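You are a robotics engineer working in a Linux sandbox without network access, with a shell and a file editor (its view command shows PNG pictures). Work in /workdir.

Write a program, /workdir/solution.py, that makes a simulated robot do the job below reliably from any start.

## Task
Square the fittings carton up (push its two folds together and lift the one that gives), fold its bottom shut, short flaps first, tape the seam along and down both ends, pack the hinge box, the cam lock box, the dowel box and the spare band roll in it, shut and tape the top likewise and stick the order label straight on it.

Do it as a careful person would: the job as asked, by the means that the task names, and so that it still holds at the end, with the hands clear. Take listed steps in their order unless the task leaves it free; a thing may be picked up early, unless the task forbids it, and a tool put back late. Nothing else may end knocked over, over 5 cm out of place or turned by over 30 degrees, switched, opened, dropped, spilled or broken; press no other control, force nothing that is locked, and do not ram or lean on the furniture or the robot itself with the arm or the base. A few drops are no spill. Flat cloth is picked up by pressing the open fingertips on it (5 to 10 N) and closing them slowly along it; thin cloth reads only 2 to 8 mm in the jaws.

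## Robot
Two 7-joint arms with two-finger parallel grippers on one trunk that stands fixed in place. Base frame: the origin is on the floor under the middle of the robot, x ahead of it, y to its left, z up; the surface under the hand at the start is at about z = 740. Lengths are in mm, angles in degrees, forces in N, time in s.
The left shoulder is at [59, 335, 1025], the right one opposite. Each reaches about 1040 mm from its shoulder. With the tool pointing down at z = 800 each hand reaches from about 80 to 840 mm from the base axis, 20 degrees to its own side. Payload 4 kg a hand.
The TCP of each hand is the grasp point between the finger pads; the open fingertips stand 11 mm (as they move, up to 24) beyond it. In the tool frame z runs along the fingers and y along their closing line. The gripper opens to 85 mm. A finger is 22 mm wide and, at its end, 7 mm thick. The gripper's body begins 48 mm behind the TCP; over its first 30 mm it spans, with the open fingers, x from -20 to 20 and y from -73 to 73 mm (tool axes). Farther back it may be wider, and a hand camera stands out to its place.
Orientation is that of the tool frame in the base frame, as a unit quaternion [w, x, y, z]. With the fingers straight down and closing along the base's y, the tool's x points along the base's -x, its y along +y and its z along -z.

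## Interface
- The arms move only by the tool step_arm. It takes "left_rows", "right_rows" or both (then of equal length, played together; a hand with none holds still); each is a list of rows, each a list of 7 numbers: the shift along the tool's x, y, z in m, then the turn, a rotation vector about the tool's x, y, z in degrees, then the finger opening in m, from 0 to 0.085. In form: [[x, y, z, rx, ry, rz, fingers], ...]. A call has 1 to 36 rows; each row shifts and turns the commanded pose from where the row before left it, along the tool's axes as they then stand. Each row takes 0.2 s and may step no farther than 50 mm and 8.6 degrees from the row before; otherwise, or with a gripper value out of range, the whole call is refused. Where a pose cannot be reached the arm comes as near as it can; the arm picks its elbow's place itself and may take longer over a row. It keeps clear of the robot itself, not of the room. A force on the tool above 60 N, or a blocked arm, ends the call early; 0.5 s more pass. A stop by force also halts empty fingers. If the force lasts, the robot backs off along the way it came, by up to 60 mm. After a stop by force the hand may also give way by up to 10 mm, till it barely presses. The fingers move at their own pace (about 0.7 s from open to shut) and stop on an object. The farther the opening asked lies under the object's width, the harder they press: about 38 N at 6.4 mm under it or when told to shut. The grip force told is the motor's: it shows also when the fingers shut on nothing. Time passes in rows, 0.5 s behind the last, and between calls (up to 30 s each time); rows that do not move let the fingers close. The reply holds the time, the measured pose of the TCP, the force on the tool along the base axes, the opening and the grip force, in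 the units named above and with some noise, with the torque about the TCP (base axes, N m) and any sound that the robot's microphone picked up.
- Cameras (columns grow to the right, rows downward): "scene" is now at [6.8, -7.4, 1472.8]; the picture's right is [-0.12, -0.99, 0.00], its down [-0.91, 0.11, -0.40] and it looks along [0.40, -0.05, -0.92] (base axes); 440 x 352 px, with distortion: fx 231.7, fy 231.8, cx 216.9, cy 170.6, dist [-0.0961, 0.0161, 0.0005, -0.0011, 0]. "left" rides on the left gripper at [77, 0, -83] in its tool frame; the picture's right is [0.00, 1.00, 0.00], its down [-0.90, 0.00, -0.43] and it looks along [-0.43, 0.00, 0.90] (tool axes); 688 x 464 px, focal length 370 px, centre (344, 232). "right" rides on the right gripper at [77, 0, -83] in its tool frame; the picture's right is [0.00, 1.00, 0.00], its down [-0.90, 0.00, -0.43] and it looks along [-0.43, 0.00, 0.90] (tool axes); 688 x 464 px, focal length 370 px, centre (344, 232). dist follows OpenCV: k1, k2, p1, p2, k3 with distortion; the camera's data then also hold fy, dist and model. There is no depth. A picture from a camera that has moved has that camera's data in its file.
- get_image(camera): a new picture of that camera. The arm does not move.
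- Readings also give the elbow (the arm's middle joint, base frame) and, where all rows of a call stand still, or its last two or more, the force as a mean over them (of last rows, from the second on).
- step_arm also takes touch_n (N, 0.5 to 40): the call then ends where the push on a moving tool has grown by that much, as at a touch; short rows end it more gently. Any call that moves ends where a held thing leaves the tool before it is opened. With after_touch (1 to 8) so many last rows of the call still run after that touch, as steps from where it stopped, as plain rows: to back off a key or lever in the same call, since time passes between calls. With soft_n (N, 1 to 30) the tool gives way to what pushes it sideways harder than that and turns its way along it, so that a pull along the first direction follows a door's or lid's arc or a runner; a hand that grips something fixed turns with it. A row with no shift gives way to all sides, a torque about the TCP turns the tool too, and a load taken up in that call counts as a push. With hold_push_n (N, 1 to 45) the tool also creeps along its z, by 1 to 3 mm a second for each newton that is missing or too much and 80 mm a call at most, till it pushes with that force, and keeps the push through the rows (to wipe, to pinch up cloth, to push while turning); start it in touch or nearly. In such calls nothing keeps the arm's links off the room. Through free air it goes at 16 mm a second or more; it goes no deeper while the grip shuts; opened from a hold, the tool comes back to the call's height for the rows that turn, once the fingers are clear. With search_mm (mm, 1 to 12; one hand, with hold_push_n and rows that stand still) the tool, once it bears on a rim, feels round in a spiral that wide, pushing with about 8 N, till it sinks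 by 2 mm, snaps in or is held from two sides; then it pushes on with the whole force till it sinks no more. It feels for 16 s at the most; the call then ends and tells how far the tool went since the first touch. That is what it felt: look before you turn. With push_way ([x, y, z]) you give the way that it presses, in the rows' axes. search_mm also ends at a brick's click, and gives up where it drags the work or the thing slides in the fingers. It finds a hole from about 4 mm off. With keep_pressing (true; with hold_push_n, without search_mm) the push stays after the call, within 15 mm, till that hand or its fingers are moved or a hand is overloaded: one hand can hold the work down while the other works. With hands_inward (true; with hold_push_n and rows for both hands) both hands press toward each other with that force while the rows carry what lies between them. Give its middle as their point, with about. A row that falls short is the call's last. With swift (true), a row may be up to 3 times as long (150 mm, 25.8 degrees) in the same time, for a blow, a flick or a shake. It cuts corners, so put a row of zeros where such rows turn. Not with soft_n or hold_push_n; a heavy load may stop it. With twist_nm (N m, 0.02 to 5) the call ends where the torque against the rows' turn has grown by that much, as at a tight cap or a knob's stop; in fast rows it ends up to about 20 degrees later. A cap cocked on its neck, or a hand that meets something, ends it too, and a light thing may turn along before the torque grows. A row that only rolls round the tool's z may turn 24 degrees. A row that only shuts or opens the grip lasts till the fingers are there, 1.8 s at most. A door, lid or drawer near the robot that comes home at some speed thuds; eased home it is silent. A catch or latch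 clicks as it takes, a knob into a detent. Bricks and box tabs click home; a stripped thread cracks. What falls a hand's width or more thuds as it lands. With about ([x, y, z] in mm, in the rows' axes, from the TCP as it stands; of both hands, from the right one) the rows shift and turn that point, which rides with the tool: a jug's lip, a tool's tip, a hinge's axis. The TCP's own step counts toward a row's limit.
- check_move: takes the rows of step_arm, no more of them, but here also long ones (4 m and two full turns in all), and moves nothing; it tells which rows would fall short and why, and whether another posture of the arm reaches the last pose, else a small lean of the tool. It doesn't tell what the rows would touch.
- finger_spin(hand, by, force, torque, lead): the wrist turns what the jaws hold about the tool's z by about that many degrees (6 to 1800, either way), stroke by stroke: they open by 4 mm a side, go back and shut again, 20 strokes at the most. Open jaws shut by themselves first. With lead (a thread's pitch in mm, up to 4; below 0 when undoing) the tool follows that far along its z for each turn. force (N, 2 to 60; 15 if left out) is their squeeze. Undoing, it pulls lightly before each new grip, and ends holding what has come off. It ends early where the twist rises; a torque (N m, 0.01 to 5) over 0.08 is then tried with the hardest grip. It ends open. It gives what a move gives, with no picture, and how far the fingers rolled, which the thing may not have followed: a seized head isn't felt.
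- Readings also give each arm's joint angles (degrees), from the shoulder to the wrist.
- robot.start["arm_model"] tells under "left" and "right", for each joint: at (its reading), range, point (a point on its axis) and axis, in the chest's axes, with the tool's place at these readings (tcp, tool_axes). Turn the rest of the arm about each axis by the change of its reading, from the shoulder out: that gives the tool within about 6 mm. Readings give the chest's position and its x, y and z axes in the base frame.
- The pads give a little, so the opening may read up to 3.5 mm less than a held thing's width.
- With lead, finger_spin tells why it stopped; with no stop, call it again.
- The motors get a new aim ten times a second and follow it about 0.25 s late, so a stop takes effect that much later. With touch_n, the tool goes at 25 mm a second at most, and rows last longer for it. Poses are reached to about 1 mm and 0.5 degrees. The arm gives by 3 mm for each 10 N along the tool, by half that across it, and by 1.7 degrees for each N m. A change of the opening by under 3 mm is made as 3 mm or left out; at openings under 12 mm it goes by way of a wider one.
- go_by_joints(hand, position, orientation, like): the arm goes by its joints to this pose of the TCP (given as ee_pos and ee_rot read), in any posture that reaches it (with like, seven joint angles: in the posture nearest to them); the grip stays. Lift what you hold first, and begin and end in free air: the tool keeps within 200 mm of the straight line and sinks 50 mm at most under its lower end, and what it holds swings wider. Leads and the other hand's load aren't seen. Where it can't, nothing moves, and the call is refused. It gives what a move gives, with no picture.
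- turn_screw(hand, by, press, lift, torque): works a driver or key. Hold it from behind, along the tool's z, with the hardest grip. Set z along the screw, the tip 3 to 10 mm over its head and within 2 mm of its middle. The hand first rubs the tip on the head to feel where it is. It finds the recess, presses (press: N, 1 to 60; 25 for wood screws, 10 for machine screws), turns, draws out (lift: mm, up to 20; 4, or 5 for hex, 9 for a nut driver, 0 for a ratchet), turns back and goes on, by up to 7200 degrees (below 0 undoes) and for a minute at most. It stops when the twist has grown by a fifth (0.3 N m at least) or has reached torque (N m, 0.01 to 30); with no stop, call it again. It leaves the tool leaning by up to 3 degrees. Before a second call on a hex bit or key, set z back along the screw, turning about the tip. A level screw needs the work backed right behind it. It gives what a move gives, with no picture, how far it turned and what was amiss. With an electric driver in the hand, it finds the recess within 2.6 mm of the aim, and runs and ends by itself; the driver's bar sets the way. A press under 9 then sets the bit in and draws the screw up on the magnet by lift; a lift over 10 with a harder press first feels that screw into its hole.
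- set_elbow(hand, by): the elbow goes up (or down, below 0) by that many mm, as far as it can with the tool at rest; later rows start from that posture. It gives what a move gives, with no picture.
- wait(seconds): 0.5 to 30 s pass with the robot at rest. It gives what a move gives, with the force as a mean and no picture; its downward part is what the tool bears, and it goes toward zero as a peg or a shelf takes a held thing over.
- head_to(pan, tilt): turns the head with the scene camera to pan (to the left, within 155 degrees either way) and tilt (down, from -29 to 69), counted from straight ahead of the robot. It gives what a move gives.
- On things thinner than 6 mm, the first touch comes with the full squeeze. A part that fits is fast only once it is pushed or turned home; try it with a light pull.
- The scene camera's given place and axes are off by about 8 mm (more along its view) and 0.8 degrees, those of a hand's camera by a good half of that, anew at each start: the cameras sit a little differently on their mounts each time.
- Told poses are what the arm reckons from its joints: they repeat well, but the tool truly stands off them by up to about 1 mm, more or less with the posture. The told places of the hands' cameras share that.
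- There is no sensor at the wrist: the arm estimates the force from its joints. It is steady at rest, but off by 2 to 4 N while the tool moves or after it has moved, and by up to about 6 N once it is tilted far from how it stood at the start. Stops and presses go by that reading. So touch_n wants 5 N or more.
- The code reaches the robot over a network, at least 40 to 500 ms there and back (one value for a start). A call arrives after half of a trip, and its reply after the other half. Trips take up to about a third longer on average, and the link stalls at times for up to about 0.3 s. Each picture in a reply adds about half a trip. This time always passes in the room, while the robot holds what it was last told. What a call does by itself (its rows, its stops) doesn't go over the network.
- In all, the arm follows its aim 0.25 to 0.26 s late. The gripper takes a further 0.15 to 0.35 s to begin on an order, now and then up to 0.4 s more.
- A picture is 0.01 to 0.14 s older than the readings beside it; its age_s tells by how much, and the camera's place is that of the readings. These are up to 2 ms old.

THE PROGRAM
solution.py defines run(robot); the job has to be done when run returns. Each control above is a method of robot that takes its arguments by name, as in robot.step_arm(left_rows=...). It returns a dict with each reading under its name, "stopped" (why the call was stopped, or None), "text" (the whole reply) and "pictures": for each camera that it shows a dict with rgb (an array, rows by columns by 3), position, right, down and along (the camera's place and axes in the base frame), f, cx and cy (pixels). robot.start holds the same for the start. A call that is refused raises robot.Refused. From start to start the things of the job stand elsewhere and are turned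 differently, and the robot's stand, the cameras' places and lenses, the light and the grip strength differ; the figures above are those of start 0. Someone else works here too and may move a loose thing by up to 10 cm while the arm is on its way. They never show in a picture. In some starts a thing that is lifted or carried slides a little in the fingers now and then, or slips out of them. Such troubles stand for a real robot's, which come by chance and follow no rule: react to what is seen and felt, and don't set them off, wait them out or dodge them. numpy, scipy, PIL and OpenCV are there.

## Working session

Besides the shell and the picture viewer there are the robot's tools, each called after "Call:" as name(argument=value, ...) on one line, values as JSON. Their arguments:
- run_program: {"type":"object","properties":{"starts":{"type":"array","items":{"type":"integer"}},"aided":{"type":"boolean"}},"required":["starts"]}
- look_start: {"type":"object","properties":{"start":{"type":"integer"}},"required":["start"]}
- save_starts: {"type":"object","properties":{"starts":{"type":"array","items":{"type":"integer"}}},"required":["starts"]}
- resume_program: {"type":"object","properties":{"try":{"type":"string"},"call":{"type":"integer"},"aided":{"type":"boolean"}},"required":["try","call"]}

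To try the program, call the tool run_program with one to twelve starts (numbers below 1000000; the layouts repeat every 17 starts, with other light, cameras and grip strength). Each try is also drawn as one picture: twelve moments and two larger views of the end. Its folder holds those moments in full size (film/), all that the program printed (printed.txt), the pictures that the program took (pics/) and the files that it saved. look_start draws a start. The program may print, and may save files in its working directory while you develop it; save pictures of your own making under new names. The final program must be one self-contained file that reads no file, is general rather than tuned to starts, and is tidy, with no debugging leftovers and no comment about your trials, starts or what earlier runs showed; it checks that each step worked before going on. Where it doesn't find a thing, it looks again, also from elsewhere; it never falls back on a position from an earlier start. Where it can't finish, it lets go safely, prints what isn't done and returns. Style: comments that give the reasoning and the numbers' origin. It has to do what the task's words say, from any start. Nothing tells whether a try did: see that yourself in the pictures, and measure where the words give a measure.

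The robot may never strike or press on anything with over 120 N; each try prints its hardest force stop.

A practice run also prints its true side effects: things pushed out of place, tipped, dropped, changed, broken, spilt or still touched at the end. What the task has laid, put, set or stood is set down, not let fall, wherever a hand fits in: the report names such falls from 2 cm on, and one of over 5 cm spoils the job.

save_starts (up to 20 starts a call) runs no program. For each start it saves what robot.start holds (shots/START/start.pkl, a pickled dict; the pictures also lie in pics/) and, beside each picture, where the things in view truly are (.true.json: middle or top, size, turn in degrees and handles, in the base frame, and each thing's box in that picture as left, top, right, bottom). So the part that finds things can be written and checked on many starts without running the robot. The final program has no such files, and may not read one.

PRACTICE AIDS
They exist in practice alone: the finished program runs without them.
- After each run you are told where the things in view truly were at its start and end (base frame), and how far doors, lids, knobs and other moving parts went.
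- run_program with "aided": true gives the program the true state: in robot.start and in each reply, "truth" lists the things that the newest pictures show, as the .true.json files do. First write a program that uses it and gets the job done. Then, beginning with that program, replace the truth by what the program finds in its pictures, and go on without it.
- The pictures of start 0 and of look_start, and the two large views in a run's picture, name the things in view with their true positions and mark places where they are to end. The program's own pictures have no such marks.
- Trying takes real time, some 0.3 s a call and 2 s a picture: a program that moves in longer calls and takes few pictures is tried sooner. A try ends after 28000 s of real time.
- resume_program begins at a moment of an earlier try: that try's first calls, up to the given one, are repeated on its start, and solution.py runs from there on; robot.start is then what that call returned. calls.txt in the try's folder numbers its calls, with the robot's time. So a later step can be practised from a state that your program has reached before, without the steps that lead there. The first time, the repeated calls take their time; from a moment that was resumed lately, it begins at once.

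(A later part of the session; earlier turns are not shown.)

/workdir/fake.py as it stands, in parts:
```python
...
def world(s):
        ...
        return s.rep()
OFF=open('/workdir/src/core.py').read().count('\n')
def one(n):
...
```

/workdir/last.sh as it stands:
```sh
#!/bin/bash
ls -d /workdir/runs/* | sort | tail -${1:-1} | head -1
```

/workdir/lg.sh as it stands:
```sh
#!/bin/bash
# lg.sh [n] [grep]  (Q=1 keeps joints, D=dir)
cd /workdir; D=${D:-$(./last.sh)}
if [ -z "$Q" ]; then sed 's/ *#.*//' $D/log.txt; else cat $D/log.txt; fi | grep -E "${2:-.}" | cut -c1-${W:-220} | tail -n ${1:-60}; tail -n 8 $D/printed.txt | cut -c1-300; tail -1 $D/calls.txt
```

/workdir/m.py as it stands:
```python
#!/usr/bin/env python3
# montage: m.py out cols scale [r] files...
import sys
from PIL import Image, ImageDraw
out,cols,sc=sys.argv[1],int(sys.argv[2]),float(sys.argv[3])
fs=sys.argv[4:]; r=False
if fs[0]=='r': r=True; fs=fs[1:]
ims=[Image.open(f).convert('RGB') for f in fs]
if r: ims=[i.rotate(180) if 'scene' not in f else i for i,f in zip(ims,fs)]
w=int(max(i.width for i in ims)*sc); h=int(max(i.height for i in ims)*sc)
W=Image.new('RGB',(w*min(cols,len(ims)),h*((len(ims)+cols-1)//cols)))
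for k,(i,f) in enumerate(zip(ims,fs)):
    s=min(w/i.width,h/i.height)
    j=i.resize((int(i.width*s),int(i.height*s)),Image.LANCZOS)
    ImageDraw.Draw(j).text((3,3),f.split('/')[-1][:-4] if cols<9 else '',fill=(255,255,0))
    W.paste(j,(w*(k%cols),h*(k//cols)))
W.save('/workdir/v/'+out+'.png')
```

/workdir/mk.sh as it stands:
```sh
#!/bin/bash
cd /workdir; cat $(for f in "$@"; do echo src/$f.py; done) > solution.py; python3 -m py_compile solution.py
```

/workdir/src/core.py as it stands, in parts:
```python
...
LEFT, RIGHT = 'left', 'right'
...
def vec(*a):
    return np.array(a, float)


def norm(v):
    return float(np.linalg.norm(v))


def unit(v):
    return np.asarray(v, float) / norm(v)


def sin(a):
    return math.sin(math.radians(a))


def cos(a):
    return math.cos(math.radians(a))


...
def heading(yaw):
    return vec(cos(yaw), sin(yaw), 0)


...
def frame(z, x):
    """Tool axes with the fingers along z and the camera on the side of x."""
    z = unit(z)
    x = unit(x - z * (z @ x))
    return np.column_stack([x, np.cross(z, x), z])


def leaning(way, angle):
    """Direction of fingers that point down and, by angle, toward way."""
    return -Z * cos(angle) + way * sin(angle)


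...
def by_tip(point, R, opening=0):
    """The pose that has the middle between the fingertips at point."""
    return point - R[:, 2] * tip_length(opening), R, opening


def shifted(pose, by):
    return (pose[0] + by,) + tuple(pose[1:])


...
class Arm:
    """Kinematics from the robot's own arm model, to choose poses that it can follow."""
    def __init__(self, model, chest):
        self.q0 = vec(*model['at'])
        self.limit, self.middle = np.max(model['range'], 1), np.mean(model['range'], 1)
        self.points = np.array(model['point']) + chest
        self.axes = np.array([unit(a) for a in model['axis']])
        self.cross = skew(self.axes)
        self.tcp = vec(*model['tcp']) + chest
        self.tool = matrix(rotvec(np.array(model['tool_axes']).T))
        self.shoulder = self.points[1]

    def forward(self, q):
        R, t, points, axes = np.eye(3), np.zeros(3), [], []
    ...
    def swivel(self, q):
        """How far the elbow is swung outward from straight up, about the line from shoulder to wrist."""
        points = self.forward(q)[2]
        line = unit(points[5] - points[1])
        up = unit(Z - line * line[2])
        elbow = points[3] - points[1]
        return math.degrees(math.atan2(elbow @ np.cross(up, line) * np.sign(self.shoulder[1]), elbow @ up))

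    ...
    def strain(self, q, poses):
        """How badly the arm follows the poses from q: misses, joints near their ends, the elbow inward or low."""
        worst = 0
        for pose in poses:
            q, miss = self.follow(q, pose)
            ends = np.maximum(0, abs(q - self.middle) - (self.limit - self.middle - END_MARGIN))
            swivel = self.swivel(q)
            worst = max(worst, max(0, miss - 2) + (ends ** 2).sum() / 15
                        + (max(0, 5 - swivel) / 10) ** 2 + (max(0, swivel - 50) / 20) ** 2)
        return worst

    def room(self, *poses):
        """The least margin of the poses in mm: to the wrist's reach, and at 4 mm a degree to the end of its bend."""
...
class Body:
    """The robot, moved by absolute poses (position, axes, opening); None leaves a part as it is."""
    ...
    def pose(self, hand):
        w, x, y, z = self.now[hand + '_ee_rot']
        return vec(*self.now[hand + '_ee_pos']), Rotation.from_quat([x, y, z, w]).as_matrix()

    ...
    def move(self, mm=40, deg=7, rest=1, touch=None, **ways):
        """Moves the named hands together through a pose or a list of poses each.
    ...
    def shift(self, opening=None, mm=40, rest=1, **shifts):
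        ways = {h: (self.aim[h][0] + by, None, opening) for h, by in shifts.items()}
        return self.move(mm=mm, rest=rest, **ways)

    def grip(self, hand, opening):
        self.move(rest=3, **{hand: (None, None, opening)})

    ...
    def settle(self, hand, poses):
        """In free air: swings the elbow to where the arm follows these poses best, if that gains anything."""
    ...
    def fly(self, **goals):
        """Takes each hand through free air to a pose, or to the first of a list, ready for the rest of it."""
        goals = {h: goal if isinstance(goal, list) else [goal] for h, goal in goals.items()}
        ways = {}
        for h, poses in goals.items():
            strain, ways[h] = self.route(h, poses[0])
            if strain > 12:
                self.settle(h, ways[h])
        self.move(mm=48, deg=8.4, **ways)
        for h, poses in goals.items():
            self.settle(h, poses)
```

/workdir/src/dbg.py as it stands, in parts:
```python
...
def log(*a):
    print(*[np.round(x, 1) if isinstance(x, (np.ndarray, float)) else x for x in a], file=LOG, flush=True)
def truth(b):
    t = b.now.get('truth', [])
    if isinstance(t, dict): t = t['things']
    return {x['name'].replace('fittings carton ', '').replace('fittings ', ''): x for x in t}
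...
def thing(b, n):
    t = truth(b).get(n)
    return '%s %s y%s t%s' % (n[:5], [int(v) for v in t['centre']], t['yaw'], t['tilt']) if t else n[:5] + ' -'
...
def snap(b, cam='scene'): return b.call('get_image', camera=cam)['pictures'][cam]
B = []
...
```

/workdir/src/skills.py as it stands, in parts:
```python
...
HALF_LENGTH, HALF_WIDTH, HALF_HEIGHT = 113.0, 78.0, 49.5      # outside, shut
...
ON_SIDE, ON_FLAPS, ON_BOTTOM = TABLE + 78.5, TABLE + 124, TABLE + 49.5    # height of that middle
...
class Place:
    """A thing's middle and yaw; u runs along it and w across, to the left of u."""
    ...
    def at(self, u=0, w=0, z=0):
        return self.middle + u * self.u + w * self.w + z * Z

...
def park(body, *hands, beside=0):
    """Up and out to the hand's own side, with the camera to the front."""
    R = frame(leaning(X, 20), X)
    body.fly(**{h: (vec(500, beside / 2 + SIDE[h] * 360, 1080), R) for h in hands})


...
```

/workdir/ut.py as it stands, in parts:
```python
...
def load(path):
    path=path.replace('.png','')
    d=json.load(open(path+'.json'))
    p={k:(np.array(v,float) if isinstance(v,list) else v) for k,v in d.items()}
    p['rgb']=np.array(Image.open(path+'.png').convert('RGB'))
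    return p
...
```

```bash
cd /workdir; W=200 ./lg.sh 160 | sed 's/ W [0-9. ]* B [0-9. ]*//; s/ red t.*//; s/I[0-9,]*//' | sed -n '/== dowel/,$p' | grep -v 'take_good\|settle\|carry\|== spot' | sed 's/== \([a-z]*\) hinge.*spare/== \1/' | cut -c1-170 ; ./m.py a 2 1 r $(ls $(./last.sh)/pics/*left.png | tail -1) $(ls $(./last.sh)/pics/*scene.png | tail -1)
```

```text
== dowel box hinge [623, 89, 765] y89.0 t0 cam l [625, -10, 762] y-89.0 t0 dowel [703, 437, 756] y179.0 t0 spare [425, 279, 751] y-145.0 t0
46 put_good:671 l[576 89 980] e[-1 -1 4] F[-1 1 -0] g44/13 | 653,40,790 y-90 t90T 0 0 0 1
47 put_good:672 l[576 90 899] e[-0 -0 2] F[-1 1 -1] g44/14 | 653,40,790 y-90 t90T 0 0 0 1
48 put_good:673 l[558 89 801] e[0 -1 3] F[-1 -2 -1] g44/13 | 653,40,790 y-90 t90T 0 0 0 1
49 put_good:675 l[558 89 787] e[0 -1 3] F[1 -2 0] g44/13 | 653,40,790 y-90 t90T 0 0 0 1
50 put_good:677 l[558 89 787] e[0 -1 4] F[-0 -2 1] g52/0 | 654,40,790 y-90 t90T 0 0 0 1
51 put_good:678 l[558 89 822] e[0 -1 3] F[-1 -1 2] g52/0 | 654,40,790 y-90 t90T 0 0 0 1
52 put_good:683 l[576 90 900] e[-0 -0 4] F[-0 0 -1] g52/0 | 654,40,790 y-90 t90T 0 0 0 1
53 put_good:684 l[576 90 970] e[-0 -0 3] F[-2 -0 -0] g52/0 | 654,40,790 y-90 t90T 0 0 0 1
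== spare band roll hinge [625, 89, 765] y90.0 t0 cam l [626, -10, 762] y-90.0 t0 dowel [552, 89, 763] y90.0 t0 spare [425, 279, 751] y-145.0 t0
61 put_good:671 l[578 -11 981] e[0 -1 5] F[-2 -1 1] g57/17 | 654,40,790 y-90 t90T 0 0 0 1
62 put_good:672 l[578 -10 901] e[0 -0 5] F[-0 -0 0] g57/17 | 654,40,790 y-90 t90T 0 0 0 1
63 put_good:673 l[559 -11 800] e[1 -1 5] F[-1 -0 0] g57/17 | 654,40,790 y-90 t90T 0 0 0 1
64 put_good:675 l[560 -11 786] e[1 -1 5] F[-1 -1 2] g57/18 | 654,40,790 y-90 t90T 0 0 0 1
65 put_good:677 l[560 -11 786] e[1 -1 5] F[-2 -1 2] g62/0 | 656,40,790 y-89 t90T 0 0 0 1
66 put_good:678 l[560 -11 823] e[1 -1 5] F[0 -2 2] g62/0 | 656,40,790 y-89 t90T 0 0 0 1
67 put_good:683 l[578 -10 902] e[0 -0 6] F[0 -1 0] g62/0 | 656,40,790 y-89 t90T 0 0 0 1
68 put_good:684 l[578 -11 972] e[1 -1 6] F[-1 -2 1] g62/0 | 656,40,790 y-89 t90T 0 0 0 1
== packed -
71 run:809 l[500 39 1085] e[-0 -1 5] F[1 -1 -0] g85/0 | 656,40,790 y-89 t90T 0 0 0 1
== short [555, -14, 758] y85.0 t0
76 fold_short_flaps:510 l[576 203 976] e[-0 -1 5] F[-0 -1 -2] g0/23 r[582 -125 971] e[-1 1 -1] F[1 1 -0] g0/21 | 656,40,790 y-89 t90 T 0 0 0 1
77 fold_short_flaps:511 l[578 182 916] e[1 -1 5] F[-1 -0 0] g0/23 r[582 -106 911] e[-1 1 -0] F[0 0 0] g0/21 | 656,40,790 y-89 t90 T 0 0 0 1
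78 fold_short_flaps:512 l[579 104 836] e[1 -3 7] F[-2 0 3] g0/19 r[581 -27 832] e[-0 3 3] F[1 2 4] g0/19 | 656,40,790 y-89 t90 T 120 125 0 1
79 fold_short_flaps:513 | 656,40,790 y-89 t90 T 121 126 0 1
80 fold_short_flaps:514 l[579 106 886] e[1 -1 6] F[-1 0 0] g0/23 r[580 -29 880] e[-1 0 -0] F[2 0 -1] g0/21 | 656,40,790 y-89 t90 T 72 75 0 1
81 fold_short_flaps:515 l[577 176 976] e[-0 -1 6] F[-2 -1 -1] g0/24 r[581 -99 970] e[-1 0 0] F[1 -0 -1] g0/21 | 656,40,790 y-89 t90 T 72 75 0 1
== swing [555, -14, 758] y85.0 t0
== long [621, 43, 758] y159.0 t0
96 fold_long_flaps:532 l[588 128 972] e[-1 -2 6] F[-2 -0 -0] g85/0 r[466 -52 979] e[-1 1 -0] F[2 -0 -0] g0/23 | 596,155,790 y-15 t90 T 72 75 0 1
97 fold_long_flaps:533 l[583 109 882] e[0 -2 6] F[-2 -1 1] g85/0 | 596,155,790 y-15 t90 T 72 75 0 1
98 fold_long_flaps:534 l[584 109 847] e[0 -2 6] F[1 -2 2] g85/0 | 596,155,790 y-15 t90 T 90 90 0 1
99 fold_long_flaps:535 r[484 16 949] e[-2 1 -1] F[2 -1 1] g0/23 | 596,155,790 y-15 t90 T 90 90 0 1
100 fold_long_flaps:536 r[494 54 863] e[-1 2 8] F[1 -0 14] g0/19 | 596,155,790 y-15 t90 T 90 90 0 90
101 fold_long_flaps:541 l[583 109 952] e[-0 -2 6] F[-1 -0 1] g85/0 | 596,155,790 y-15 t90 T 90 90 0 90
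102 fold_long_flaps:542 l[537 207 913] e[0 -2 5] F[0 -0 -2] g0/23 | 596,155,790 y-15 t90 T 90 90 0 90
103 fold_long_flaps:543 l[518 133 867] e[1 -1 8] F[-1 4 5] g0/19 | 596,155,790 y-15 t90 T 90 90 87 90
104 fold_long_flaps:545 | 596,155,790 y-15 t90 T 90 90 88 90
105 fold_long_flaps:546 l[527 172 934] e[-0 -1 6] F[-2 -1 -0] g0/24 r[483 14 926] e[-1 1 0] F[3 -2 -1] g0/23 | 596,155,790 y-15 t90 T 87 87 51 52
106 fold_long_flaps:547 l[545 239 974] e[-1 -1 5] F[-0 -1 -2] g0/23 r[466 -53 965] e[-1 1 -0] F[1 -0 0] g0/23 | 596,155,790 y-15 t90 T 87 87 51 52
== hold [620, 43, 758] y159.0 t0
108 park:378 r[500 -360 1080] e[0 0 0] F[2 -0 0] g0/23 | 596,155,790 y-15 t90 T 87 87 51 52
109 hold_shut:570 l[500 98 954] e[1 -2 6] F[-1 -2 1] g56/0 | 596,155,790 y-15 t90 T 87 87 51 52
110 hold_shut:571 l[500 98 860] e[1 -2 12] F[-1 -2 11] g58/2 | 596,155,790 y-15 t90 T 89 89 90 90
== gun [620, 43, 758] y159.0 t0
112 take_gun:603 r[546 -261 976] e[-0 1 -1] F[3 -0 1] g50/0 | 596,155,790 y-15 t90 T 90 90 90 90
113 take_gun:604 r[546 -261 826] e[-0 1 -1] F[1 0 0] g50/0 | 596,155,790 y-15 t90 T 90 . 90 90
114 take_gun:605 r[546 -261 777] e[-0 2 0] F[1 -0 0] g50/0 | 596,155,790 y-15 t90 T 90 . 90 90
115 take_gun:606 r[546 -261 777] e[-0 1 -0] F[1 0 0] g22/28 | 596,155,790 y-15 t90 T 90 . 90 90
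116 take_gun:609 r[545 -261 1077] e[-1 2 0] F[1 -0 -4] g22/29 | 596,155,790 y-15 t90 T 90 . 90 90
== tape [620, 43, 758] y159.0 t0
118 tape_seam:578 r[757 24 1062] e[-1 2 0] F[2 -1 -3] g22/28 | 596,155,790 y-15 t90 T 90 . 90 90
120 tape_seam:579 r[744 27 972] e[0 0 0] F[2 -1 -4] g22/29 | 596,155,790 y-15 t90 T 90 . 90 90
121 tape_seam:581 r[717 32 973] e[3 -3 1] F[8 -1 -3] g22/29 | 596,155,790 y-15 t90 T 90 . 90 90  rip
122 tape_seam:582 r[657 50 1036] e[-1 0 6] F[4 -2 7] g22/28 | 596,155,790 y-15 t90 T 90 . 90 90  snap, rip, rip, rip, rip
123 tape_seam:582 r[642 54 1036] e[-0 0 6] F[4 -2 6] g22/28 | 596,155,790 y-15 t90 T 90 . 90 90
124 tape_seam:586 l[499 98 905] e[0 -2 6] F[-0 1 -0] g56/0 | 596,155,790 y-15 t90 T 90 90 90 90 STOP stopped in row 3 (left hand): the held thing left the tool; the c
125 tape_seam:586 l[499 100 899] e[-0 0 1] F[-1 0 0] g56/0 r[642 54 1036] e[-0 0 6] F[2 -2 6] g22/29 | 596,155,790 y-15 t90 T 90 90 90 90
126 tape_seam:587 l[524 198 899] e[-0 1 0] F[-1 -4 -0] g56/0 | 596,155,790 y-15 t90 T 90 90 90 90
127 tape_seam:588 l[596 158 895] e[-0 0 0] F[-4 0 -1] g60/0 | 596,155,790 y-15 t90 T 90 90 90 90
128 tape_seam:589 l[592 143 870] e[-0 -0 0] F[0 1 -1] g60/0 | 596,155,790 y-15 t90 T 90 90 90 90
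129 tape_seam:590 l[592 143 860] e[0 -0 10] F[-2 2 15] g61/3 | 596,155,790 y-15 t90 T 90 90 90 90
130 tape_seam:591 r[475 99 1028] e[1 1 5] F[2 -2 5] g22/29 | 596,155,790 y-15 t90 T 90 90 90 90  rip, rip, rip, rip, rip
131 tape_seam:591 r[362 129 996] e[-1 1 1] F[2 -2 3] g22/29 | 596,155,790 y-15 t90 T 90 90 90 90  rip, rip, rip
132 tape_seam:592 r[349 133 930] e[-2 1 -2] F[-1 0 -4] g22/28 | 596,155,790 y-15 t90 T 90 90 90 90
133 tape_seam:594 r[376 126 953] e[-3 1 1] F[-3 1 -2] g22/29 | 596,155,790 y-15 t90 T 90 90 90 90  snap, rip, snap
134 tape_seam:596 r[371 127 963] e[0 1 -1] F[1 0 -3] g22/29 | 596,155,790 y-15 t90 T 90 90 90 90
135 tape_seam:597 r[396 120 1081] e[-1 1 -1] F[1 -0 -4] g22/29 | 596,155,790 y-15 t90 T 90 90 90 90
136 tape_seam:598 l[592 144 890] e[0 1 0] F[-2 -2 -3] g60/0 | 596,155,790 y-15 t90 T 90 90 90 90 STOP stopped in row 4 (left hand): the held thing left the tool; the 
137 tape_seam:598 l[592 144 890] e[0 0 0] F[-1 -2 -2] g60/0 r[396 119 1082] e[-1 -0 0] F[1 -0 -4] g22/28 | 596,155,790 y-15 t90 T 90 90 90 90
== gunback [620, 43, 758] y159.0 t0
140 lay_gun:613 r[546 -262 1076] e[-0 0 -0] F[1 0 -6] g22/29 | 596,155,790 y-15 t90 T 90 90 90 90
141 lay_gun:614 r[546 -262 821] e[0 0 -1] F[2 -0 -4] g22/29 | 596,155,790 y-15 t90 T 90 90 90 90
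142 lay_gun:615 r[546 -262 777] e[0 0 0] F[2 1 -0] g22/29 | 596,155,790 y-15 t90 T 90 90 90 90
143 lay_gun:617 r[547 -262 777] e[1 0 0] F[2 0 -0] g51/0 | 596,155,790 y-15 t90 T 90 90 90 90
144 lay_gun:618 r[546 -262 998] e[-0 0 1] F[1 -0 -0] g51/0 | 596,155,790 y-15 t90 T 90 90 90 90
== end [620, 43, 758] y159.0 t0
279 724.7 s get_image
```

View /workdir/v/a.png

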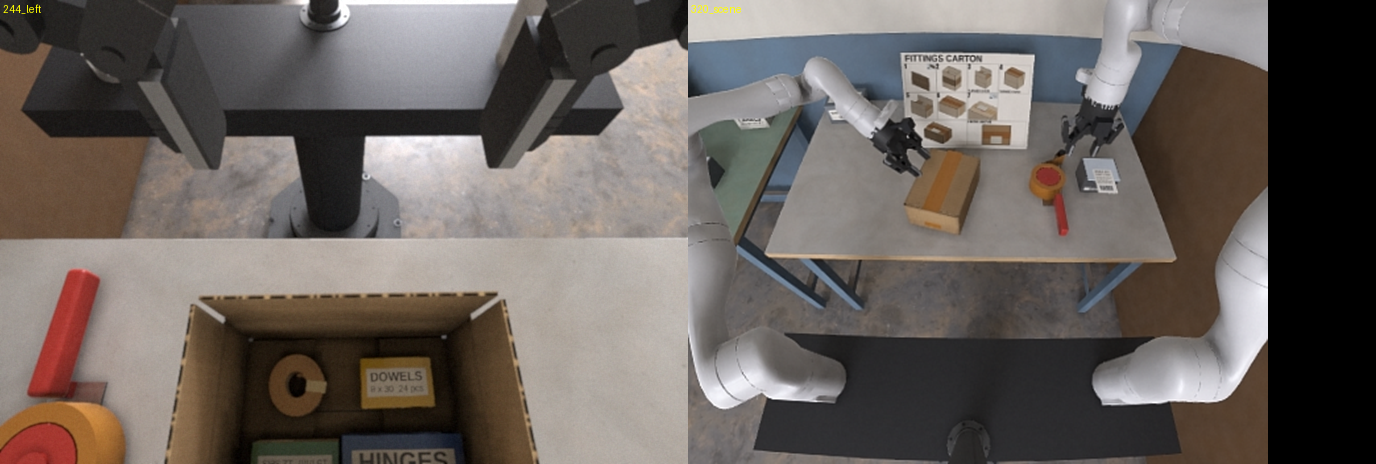

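```bash
cd /workdir
grep -h 'rip\|snap' runs/031_start10/log.txt runs/030_start10/log.txt | sed 's/ *#.*//; s/|.*T [-0-9. ]*//' | cut -c1-140
python3 - <<'E'
s=open('/workdir/src/core.py').read()
s=s.replace("""        for h, poses in goals.items():
            self.settle(h, poses)""","""        for h, poses in goals.items():
            self.settle(h, poses)
            self.aim[h] = (*self.pose(h), self.aim[h][2])       # relative rows add up small errors""")
s=s.replace("self.move(mm=48, deg=8.4, **ways)","self.move(mm=48, deg=8.4, rest=2, **ways)")
open('/workdir/src/core.py','w').write(s)
E
cat > src/e2.py <<'E'
def view(b, h, eye, target, up):
    al = unit(target - eye); up = unit(up - al * (up @ al))
    z = .9 * al + .43 * up; R = frame(z, .9 * up - .43 * al)
    b.fly(**{h: (eye - R @ vec(77, 0, -83), R, 85)}); return snap(b, h)
def run(robot):
    b = Body(robot); B.append(b); box = Place(577, 81, ON_BOTTOM, -15)
    try:
        park(b, LEFT)
        view(b, RIGHT, box.at(-230, -40, 150), box.at(-113, 0, 20), X + Z)
        view(b, RIGHT, vec(480, -400, 950), vec(600, -400, 810), X + Z)
        view(b, RIGHT, vec(560, -250, 930), vec(600, -400, 810), Z)
        park(b, RIGHT)
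        view(b, LEFT, box.at(190, 60, 170), box.at(113, 0, 20), X)
        park(b, LEFT)
    except Trouble as e: print('trouble', e)
E
./mk.sh core skills plan job0 dbg e2
```

```text
79 tape_seam:582 r[656 50 1109] e[-1 0 4] F[3 -2 3] g22 rip, rip, rip, rip
87 tape_seam:591 r[474 99 1101] e[1 0 3] F[2 -1 4] g22 rip, rip, rip, rip, rip
88 tape_seam:591 r[362 129 1070] e[-1 0 1] F[2 0 4] g22 rip, rip, rip
90 tape_seam:594 r[376 125 1027] e[-3 1 0] F[-4 1 -2] g22 snap
71 tape_seam:523 r[658 49 1109] e[0 -1 5] F[2 -1 7] g22 rip, rip, rip
72 tape_seam:523 r[643 53 1109] e[0 -0 5] F[2 -1 8] g22 rip
79 tape_seam:532 r[474 98 1101] e[1 -1 4] F[3 0 6] g22 rip, rip, rip, rip, rip
80 tape_seam:532 r[363 128 1071] e[-0 -0 1] F[3 1 2] g22 rip, rip, rip
81 tape_seam:533 r[348 132 1005] e[-3 1 -2] F[-2 -0 -3] g22 rip, rip
82 tape_seam:535 r[375 125 1027] e[-4 1 -0] F[-5 0 -2] g22 snap
```

Call:
resume_program(try="036_start10", call=279)

```text
start 10: the program ran to its end; ended at 743 s after 6 calls; force stops 0; side effects: none; picture: runs/037_start10/film.png
truly, at the start (base frame, mm): fittings carton middle [565.0, 115.0, 742.0], turned -90.0 degrees; hinge box middle [520.0, 476.0, 757.0], turned -166.0 degrees; fittings carton inside top [523.0, 115.0, 818.0], turned -90.0 degrees; cam lock box middle [757.0, 216.0, 755.0], turned 80.0 degrees; dowel box middle [703.0, 437.0, 756.0], turned 179.0 degrees; spare band roll middle [425.0, 279.0, 751.0], turned -145.0 degrees; order label middle [602.0, -400.0, 815.0], turned -90.0 degrees; fittings carton back bottom flap middle [479.0, -35.0, 751.0], turned to 0.0 degrees (shut 90.0, open 0.0); fittings carton back wall middle [565.0, -35.0, 751.0], turned to 178.0 degrees (shut 90.0, open 0.0); fittings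 carton left bottom flap middle [483.0, 150.0, 748.0], turned to 0.0 degrees (shut 90.0, open 0.0); red tape gun middle [588.0, -245.0, 769.0], turned 0.0 degrees; fittings carton back top flap middle [651.0, -35.0, 751.0], turned to 0.0 degrees (shut 90.0, open 0.0); fittings carton left wall middle [565.0, 150.0, 748.0], turned to 2.0 degrees (shut 90.0, open 0.0); fittings carton front bottom flap middle [479.0, 115.0, 742.0], turned to 0.0 degrees (shut 90.0, open 0.0); fittings carton left top flap middle [647.0, 150.0, 748.0], turned to 0.0 degrees (shut 90.0, open 0.0); fittings carton front top flap middle [651.0, 115.0, 742.0], turned to 0.0 degrees (shut 90.0, open 0.0)
truly, at the end (base frame, mm): fittings carton middle [597.0, 154.0, 790.0], turned -15.0 degrees; cam lock box middle [639.0, 116.0, 762.0], turned -15.0 degrees; order label middle [603.0, -406.0, 815.0], turned -88.0 degrees; red tape gun middle [610.0, -325.0, 786.0], turned 28.0 degrees; order label dispenser middle [654.0, -405.0, 777.0], turned -88.0 degrees; fittings carton back wall middle [557.0, 6.0, 790.0], turned to 90.0 degrees (shut 90.0, open 0.0); fittings carton front top flap middle [590.0, 125.0, 861.0], turned to 52.9 degrees (shut 90.0, open 0.0); fittings carton back top flap middle [565.0, 35.0, 861.0], turned to 52.7 degrees (shut 90.0, open 0.0); fittings carton left top flap middle [506.0, 99.0, 836.0], turned to 87.2 degrees (shut 90.0, open 0.0); fittings carton left wall middle [469.0, 109.0, 790.0], turned to 90.0 degrees (shut 90.0, open 0.0); fittings carton right wall middle [685.0, 51.0, 790.0], turned to 90.0 degrees (shut 90.0, open 0.0); fittings carton right top flap middle [649.0, 61.0, 836.0], turned to 87.3 degrees (shut 90.0, open 0.0); fittings carton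 left bottom flap middle [506.0, 99.0, 745.0], turned to 89.7 degrees (shut 90.0, open 0.0)
truly, parts that move: fittings carton back bottom flap turns from 90 (shut) to 0 (open) degrees: 0 at the start, 0 to 0 on the way, 0 at the end; fittings carton back wall turns from 90 (shut) to 0 (open) degrees: 178 at the start, 90 to 178 on the way, 90 at the end; fittings carton left bottom flap turns from 90 (shut) to 0 (open) degrees: 0 at the start, 0 to 89.9 on the way, 89.7 at the end; fittings carton back top flap turns from 90 (shut) to 0 (open) degrees: 0 at the start, 0 to 90.3 on the way, 52.7 at the end; fittings carton left wall turns from 90 (shut) to 0 (open) degrees: 2 at the start, 2 to 90 on the way, 90 at the end; fittings carton front bottom flap turns from 90 (shut) to 0 (open) degrees: 0 at the start, 0 to 90.2 on the way, 90 at the end; fittings carton left top flap turns from 90 (shut) to 0 (open) degrees: 0 at the start, 0 to 121.1 on the way, 87.2 at the end; fittings carton front top flap turns from 90 (shut) to 0 (open) degrees: 0 at the start, 0 to 90.3 on the way, 52.9 at the end
trouble the right hand did not get where it was sent
```

```bash
cd /workdir; W=100 ./lg.sh 20; ./m.py a 2 1 $(ls $(./last.sh)/pics/*.png | tail -4)
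```

```text
1 park:379 l[499 358 1081] e[-1 -2 1] F[-0 -3 1] g60/0 | W . . . B . . . . T . . . .
2 settle:326 | W . . . B . . . . T . . . .
3 view:799 r[394 108 838] e[-0 1 1] F[2 -1 -0] g85/0 | W . . . B . . . . T . . . .
5 settle:326 | W . . . B . . . . T . . . .
6 view:799 r[575 -317 822] e[50 83 -24] F[1 -2 0] g85/0 | W . . . B . . . . T . . . .
trouble the right hand did not get where it was sent
285 743.2 s step_arm
```

View /workdir/v/a.png

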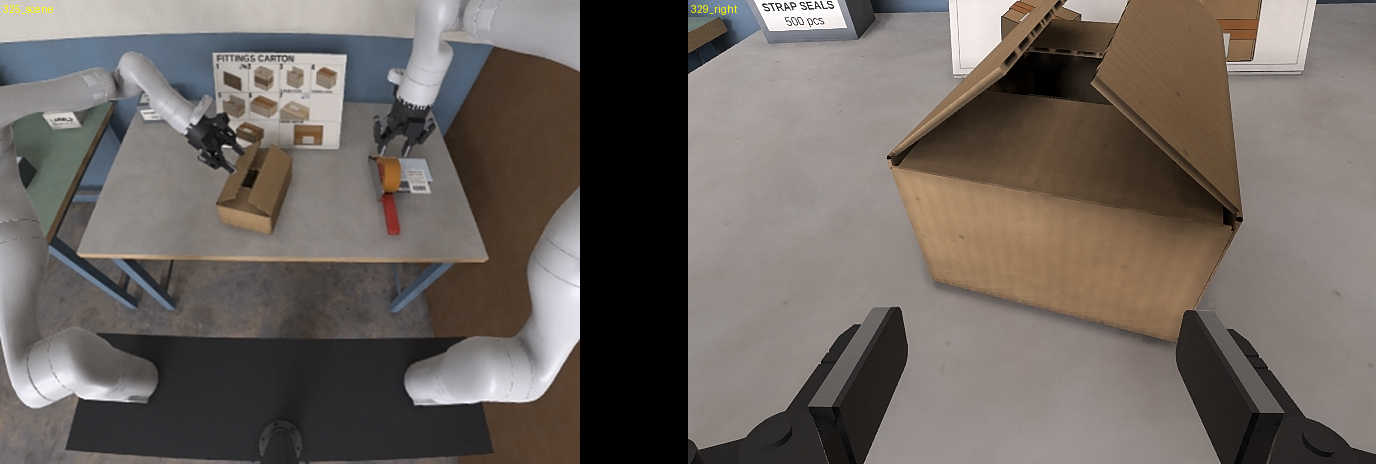

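```bash
cd /workdir
python3 - <<'E'
s=open('/workdir/src/e2.py').read()
s=s.replace("""        view(b, RIGHT, box.at(-230, -40, 150), box.at(-113, 0, 20), X + Z)
        view(b, RIGHT, vec(480, -400, 950), vec(600, -400, 810), X + Z)
        view(b, RIGHT, vec(560, -250, 930), vec(600, -400, 810), Z)
        park(b, RIGHT)
""","""        view(b, RIGHT, vec(570, -400, 1020), vec(600, -400, 810), X + Z)
        view(b, RIGHT, vec(600, -520, 1000), vec(600, -400, 810), Y + Z)
        park(b, RIGHT)
        view(b, RIGHT, box.at(-200, -40, 240), box.at(-113, 0, 20), X + Z)
        park(b, RIGHT)
""").replace("box.at(190, 60, 170)","box.at(200, 40, 220)")
open('/workdir/src/e2.py','w').write(s)
E
./mk.sh core skills plan job0 dbg e2
```

```text
(no output)
```

Call:
resume_program(try="036_start10", call=278, aided=true)

```text
start 10: the program ran to its end; ended at 738 s after 4 calls; force stops 0; side effects: none; picture: runs/038_start10/film.png
truly, at the start (base frame, mm): fittings carton middle [565.0, 115.0, 742.0], turned -90.0 degrees; hinge box middle [520.0, 476.0, 757.0], turned -166.0 degrees; fittings carton inside top [523.0, 115.0, 818.0], turned -90.0 degrees; cam lock box middle [757.0, 216.0, 755.0], turned 80.0 degrees; dowel box middle [703.0, 437.0, 756.0], turned 179.0 degrees; spare band roll middle [425.0, 279.0, 751.0], turned -145.0 degrees; order label middle [602.0, -400.0, 815.0], turned -90.0 degrees; fittings carton back bottom flap middle [479.0, -35.0, 751.0], turned to 0.0 degrees (shut 90.0, open 0.0); fittings carton back wall middle [565.0, -35.0, 751.0], turned to 178.0 degrees (shut 90.0, open 0.0); fittings carton left bottom flap middle [483.0, 150.0, 748.0], turned to 0.0 degrees (shut 90.0, open 0.0); red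 tape gun middle [588.0, -245.0, 769.0], turned 0.0 degrees; fittings carton back top flap middle [651.0, -35.0, 751.0], turned to 0.0 degrees (shut 90.0, open 0.0); fittings carton left wall middle [565.0, 150.0, 748.0], turned to 2.0 degrees (shut 90.0, open 0.0); fittings carton front bottom flap middle [479.0, 115.0, 742.0], turned to 0.0 degrees (shut 90.0, open 0.0); fittings carton left top flap middle [647.0, 150.0, 748.0], turned to 0.0 degrees (shut 90.0, open 0.0); fittings carton front top flap middle [651.0, 115.0, 742.0], turned to 0.0 degrees (shut 90.0, open 0.0)
truly, at the end (base frame, mm): fittings carton middle [596.0, 155.0, 790.0], turned -15.0 degrees; cam lock box middle [638.0, 116.0, 762.0], turned -15.0 degrees; order label middle [602.0, -400.0, 815.0], turned -90.0 degrees; order label dispenser middle [652.0, -400.0, 777.0], turned -90.0 degrees; red tape gun middle [598.0, -244.0, 769.0], turned 0.0 degrees; fittings carton front top flap middle [587.0, 118.0, 838.0], turned to 90.3 degrees (shut 90.0, open 0.0); fittings carton left top flap middle [505.0, 99.0, 834.0], turned to 90.0 degrees (shut 90.0, open 0.0); fittings carton left wall middle [468.0, 109.0, 790.0], turned to 90.0 degrees (shut 90.0, open 0.0); fittings carton back top flap middle [567.0, 43.0, 838.0], turned to 90.3 degrees (shut 90.0, open 0.0); fittings carton right top flap middle [648.0, 62.0, 834.0], turned to 90.0 degrees (shut 90.0, open 0.0); fittings carton left bottom flap middle [505.0, 99.0, 745.0], turned to 89.7 degrees (shut 90.0, open 0.0)
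truly, parts that move: fittings carton back bottom flap turns from 90 (shut) to 0 (open) degrees: 0 at the start, 0 to 0 on the way, 0 at the end; fittings carton back wall turns from 90 (shut) to 0 (open) degrees: 178 at the start, 90 to 178 on the way, 90 at the end; fittings carton left bottom flap turns from 90 (shut) to 0 (open) degrees: 0 at the start, 0 to 89.9 on the way, 89.7 at the end; fittings carton back top flap turns from 90 (shut) to 0 (open) degrees: 0 at the start, 0 to 90.3 on the way, 90.3 at the end; fittings carton left wall turns from 90 (shut) to 0 (open) degrees: 2 at the start, 2 to 90 on the way, 90 at the end; fittings carton front bottom flap turns from 90 (shut) to 0 (open) degrees: 0 at the start, 0 to 90.2 on the way, 90 at the end; fittings carton left top flap turns from 90 (shut) to 0 (open) degrees: 0 at the start, 0 to 120.8 on the way, 90 at the end; fittings carton front top flap turns from 90 (shut) to 0 (open) degrees: 0 at the start, 0 to 90.3 on the way, 90.3 at the end
trouble stopped in row 13 (right hand): the arm was blocked (upper arm on something outside); the commanded pose is now the measured one
```

```bash
cd /workdir; W=100 ./lg.sh 3; ./m.py a 2 1 $(ls $(./last.sh)/pics/*.png | tail -4)
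```

```text
1 park:379 l[499 359 1080] e[-1 -1 0] F[0 -2 -1] g60/0 | 596,155,790 y-15 t90 W 90 90 90 B 89 . . . 
2 view:799 r[552 -400 909] e[-0 0 1] F[1 -0 1] g85/0 | 596,155,790 y-15 t90 W 90 . 90 B 89 . 90 . T 
4 view:799 r[585 -465 902] e[-15 25 12] F[0 0 -0] g85/0 | 596,155,790 y-15 t90 W 90 . . B 89 . 90 . 
trouble stopped in row 13 (right hand): the arm was blocked (upper arm on something outside); the commanded pose is now the measured one
282 737.6 s step_arm
```

View /workdir/v/a.png

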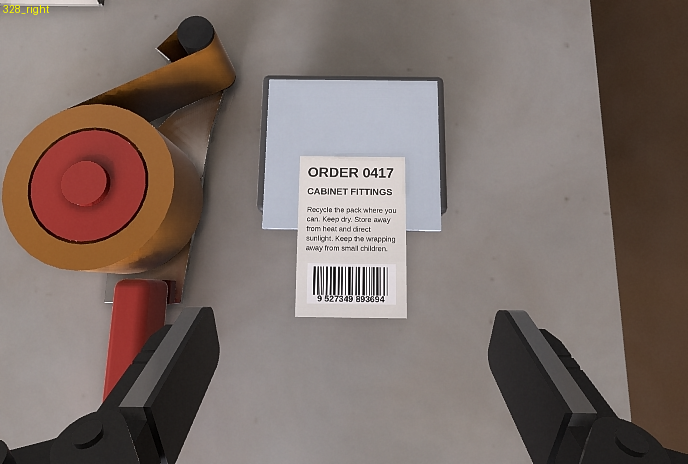

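```bash
cd /workdir; Q=1 W=400 ./lg.sh 3 | sed 's/|.*#/#/'; python3 - <<'E'
import pickle,re
exec(open('src/core.py').read())
s=pickle.load(open('shots/10/start.pkl','rb'))
A=Arm(s['arm_model']['right'],vec(*s['chest position']))
l=open('runs/038_start10/log.txt').read().strip().split('\n')[-1]
q=vec(*map(float,l.split('#')[1].strip(' []').split()))
print(A.forward(q)[2].round(), A.swivel(q))
E
./m.py a 6 .5 $(for i in $(seq 0 16); do echo shots/$i/pics/000_scene.png; done) runs/038_start10/film/$(ls runs/038_start10/film | tail -1); ls runs/038_start10/film
```

```text
1 park:379 l[499 359 1080] e[-1 -1 0] F[0 -2 -1] g60/0 # [-42 6 -41 99 4 56 0]
2 view:799 r[552 -400 909] e[-0 0 1] F[1 -0 1] g85/0 # [-28 21 -20 124 13 3 -1]
4 view:799 r[585 -465 902] e[-15 25 12] F[0 0 -0] g85/0 # [-66 65 -67 78 16 63 74]
trouble stopped in row 13 (right hand): the arm was blocked (upper arm on something outside); the commanded pose is now the measured one
282 737.6 s step_arm
[[  60. -330.  896.]
 [  55. -332. 1025.]
 [ 127. -509. 1114.]
 [ 206. -680. 1208.]
 [ 408. -667. 1159.]
 [ 510. -662. 1132.]
 [ 551. -556. 1008.]] 58.43209845566573
00_376s.png
01_396s.png
02_417s.png
03_467s.png
04_493s.png
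05_520s.png
06_551s.png
07_581s.png
08_621s.png
09_691s.png
10_730s.png
11_738s.png
```

View /workdir/v/a.png

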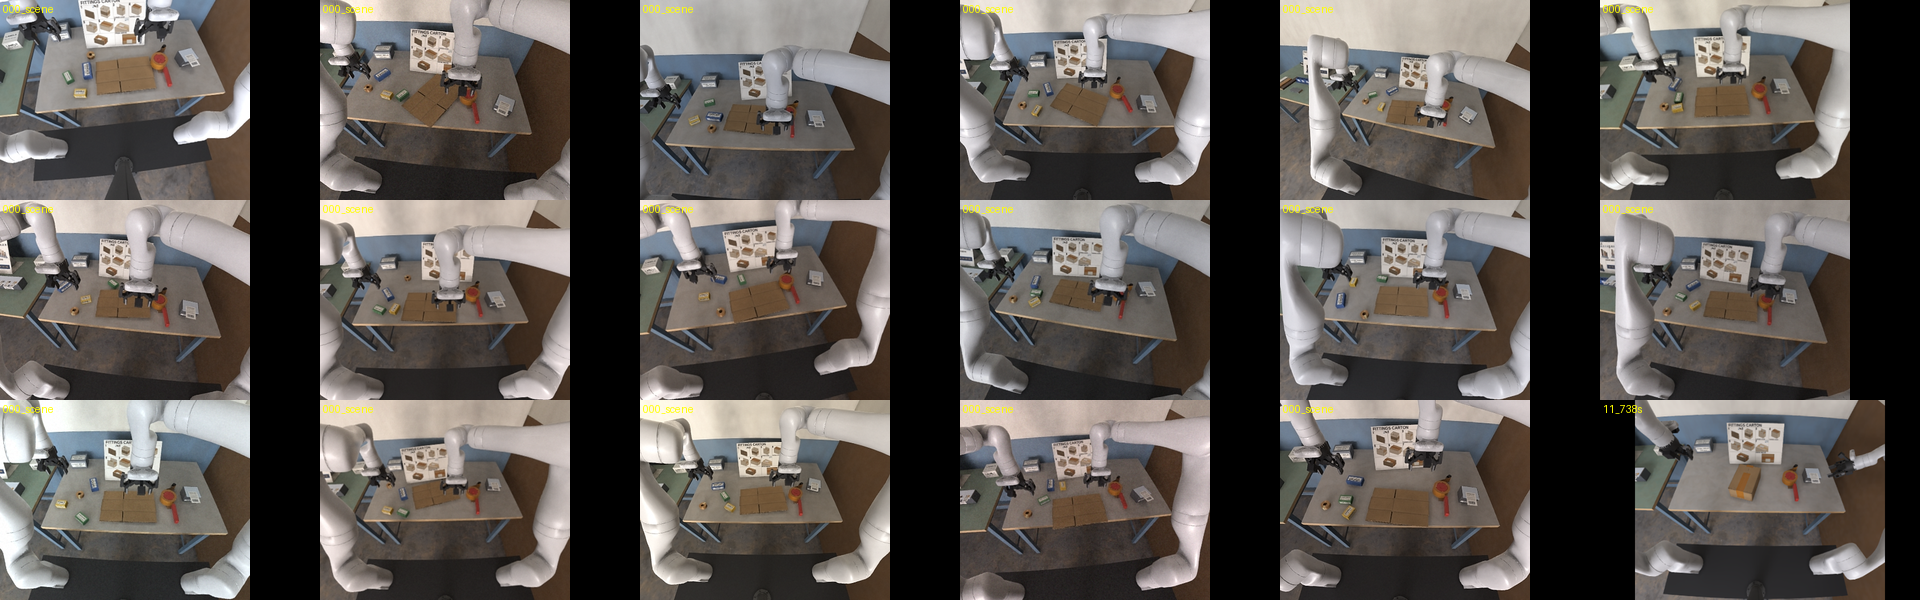

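```bash
cd /workdir
cat > lab.py <<'E'
import sys; sys.argv=sys.argv[:1]
exec(open('/workdir/fake.py').read().split("def one(")[0])
import glob
for n in range(17):
    W,ob=world(n); L=W['label']; s=pickle.load(open(f'shots/{n}/start.pkl','rb'))
    th={}
    for c in ['scene','right','left']:
        for t in json.load(open(f'/workdir/shots/{n}/pics/000_{c}.true.json'))['things']: th[t['name']]=t
    A=Arm(s['arm_model']['right'],vec(*s['chest position']))
    d=L.w; tip=L.middle-25*d
    out=[]
    for az in (0,):
        for tilt in (0,15,30,45,60,75):
            z=cos(tilt)*heading(L.yaw+90+az)-sin(tilt)*Z
            p=tip-23*z
            out.append('%d/%d'%(norm(p-308*z-A.shoulder),A.room((p,frame(z,np.cross(z,Z))))))
    print(n,L.middle[:2],int(L.yaw+90),'leaf',th.get('carton leaflet',{}).get('centre'),'gun',W['gun'].middle[:2].round(),int(W['gun'].yaw),*out)
E
python3 lab.py
```

```text
0 [ 491. -499.] 13 leaf None gun [ 460. -326.] 0 332/62 287/17 270/0 286/16 330/60 390/120
1 [ 489. -318.] -24 leaf None gun [ 517. -157.] 7 282/12 228/-41 205/-64 226/-43 279/9 348/78
2 [ 584. -328.] -1 leaf None gun [ 606. -170.] -7 267/-2 215/-54 213/-56 262/-7 338/68 424/154
3 [ 438. -446.] -2 leaf None gun [ 532. -298.] 15 232/-37 161/-108 127/-142 157/-112 226/-43 306/36
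4 [ 643. -290.] -31 leaf None gun [ 648. -128.] 0 412/142 380/110 375/105 399/129 446/176 506/223
5 [ 552. -450.] 0 leaf None gun [ 496. -312.] 0 274/4 223/-46 216/-53 259/-10 330/60 411/141
6 [ 542. -347.] -10 leaf None gun [ 570. -195.] 5 250/-19 191/-78 181/-88 226/-43 301/31 385/115
7 [ 546. -393.] 8 leaf None gun [ 576. -262.] 0 269/0 216/-53 206/-63 246/-23 315/45 396/126
8 [ 568. -467.] -21 leaf None gun [ 549. -299.] 2 274/4 224/-45 223/-46 270/0 345/75 430/160
9 [ 733. -338.] 14 leaf None gun [ 648. -152.] 0 396/126 367/97 377/107 423/153 493/223 573/156
10 [ 602. -400.] 0 leaf None gun [ 546. -262.] 0 287/17 241/-28 242/-27 290/20 364/94 448/178
11 [ 698. -332.] -4 leaf None gun [ 604. -193.] -4 351/81 318/48 329/59 379/109 453/183 537/192
12 [ 552. -450.] 0 leaf None gun [ 496. -312.] 0 273/3 222/-47 216/-53 258/-11 329/59 410/140
13 [ 675. -428.] -5 leaf None gun [ 564. -261.] -7 338/68 303/33 312/42 362/92 437/167 521/208
14 [ 654. -426.] -18 leaf None gun [ 530. -285.] -5 330/60 293/23 300/30 347/77 420/150 503/226
15 [ 555. -514.] 19 leaf None gun [ 610. -349.] 1 394/124 358/88 347/77 363/93 403/133 458/188
16 [ 472. -420.] -7 leaf None gun [ 495. -278.] -6 221/-48 147/-122 119/-150 164/-105 242/-27 327/57
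```

```bash
cd /workdir && cat >> src/skills.py <<'E'


# ---------------------------------------------------------------- the label

def label_pose(label, way, tilt, opening=0, back=0):
    """Fingertips over and under the label's near left corner, pointing off its length by way."""
    ahead = heading(label.yaw + way)
    R = frame(leaning(ahead, 90 - tilt), np.cross(ahead, Z))
    return by_tip(label.at(-28, 15) - back * R[:, 2], R, opening)


def take_label(body, label):
    """The right arm is too near to lay its hand level there, so the left one reaches across."""
    arm = body.arm[LEFT]
    way = max(range(-80, -29, 5), key=lambda way: min(arm.room(label_pose(label, way, 8)), 30) - abs(way + 70) / 5)
    before = label_pose(label, way, 8, 30, 50)
    body.fly(left=[shifted(before, 130 * Z), before, label_pose(label, way, 8)])
    body.move(left=before, mm=20)
    body.move(left=label_pose(label, way, 8, 30), mm=8)
    body.grip(LEFT, 0)
    body.carrying.add(LEFT)
    body.shift(left=-20 * label.u + 25 * Z, mm=3)
    body.shift(left=-40 * label.u + 120 * Z, mm=20)
    return way


def stick_label(body, box, way):
    place = Place(*box.at(0, 40, HALF_HEIGHT), box.yaw)
    low = shifted(label_pose(place, way, 10), 9 * Z)
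    R = frame(leaning(box.w, 20), -box.w)

    def dab(u, w, gap, opening=0):
        return by_tip(place.at(u, w, gap), R, opening)

    body.fly(left=[shifted(low, 110 * Z), low])
    body.move(left=shifted(low, 40 * Z), mm=15)
    body.move(left=low, mm=4, rest=2)
    snap(body, RIGHT)
    body.fly(right=[dab(15, -15, 110), dab(15, -15, 0)])
    body.move(right=dab(15, -15, 20), mm=20)
    body.move(right=dab(15, -15, -5), mm=5, rest=2)
    body.carrying.discard(LEFT)
    body.move(left=(*shifted(low, 7 * Z)[:2], 16), rest=3)
    snap(body, RIGHT)
    body.shift(left=-45 * low[1][:, 2], mm=3)
    snap(body, RIGHT)
    body.shift(left=-60 * low[1][:, 2] + 80 * Z)
    body.move(right=dab(15, -15, 90), mm=10)
    snap(body, RIGHT)
    spots = [(u, w) for w in (-20, 0, 20) for u in (32, 11, -11, -32)]
    body.move(right=[dab(u, w, gap) for u, w in spots for gap in (14, -5, -5, 14)], mm=10)
    body.shift(right=80 * Z)
E
python3 - <<'E'
s=open('/workdir/src/core.py').read()
s=s.replace("""            worst = max(worst, max(0, miss - 2) + (ends ** 2).sum() / 15
""","""            wall = max(0, self.wall + 90 - self.forward(q)[2][:, 1].min())
            worst = max(worst, max(0, miss - 2) + (ends ** 2).sum() / 15 + (wall / 8) ** 2
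""")
s=s.replace("        self.shoulder = self.points[1]\n","        self.shoulder = self.points[1]\n        self.wall = -700        # y of the wall on the right\n")
open('/workdir/src/core.py','w').write(s)
s=open('/workdir/src/e2.py').read()
s=s[:s.index('def run')]+'''def run(robot):
    b = Body(robot); B.append(b); box = Place(577, 81, ON_BOTTOM, -15)
    L = lambda: log(thing(b, 'order label'), truth(b).get('order label', {}).get('foot_top_z'))
    try:
        park(b, LEFT)
        view(b, RIGHT, box.at(-180, -40, 260), box.at(-113, 0, 20), X + Z)
        view(b, RIGHT, box.at(190, -60, 250), box.at(113, 0, 20), X)
        view(b, RIGHT, vec(640, -420, 1200), vec(560, -400, 810), X)
        way = take_label(b, Place(602, -400, 815, 0)); snap(b, RIGHT); L()
        b.fly(left=(b.aim[LEFT][0] * vec(1, 0, 1) + 150 * Y,  b.aim[LEFT][1]))
        view(b, RIGHT, box.at(20, -120, 330), box.at(0, 40, 50), -box.w)
        stick_label(b, box, way)
        view(b, RIGHT, box.at(0, 0, 270), box.at(0, 40, 50), -box.w); L()
    except Trouble as e: print('trouble', e); snap(b)
'''
open('/workdir/src/e2.py','w').write(s)
E
./mk.sh core skills plan job0 dbg e2
```

```text
(no output)
```

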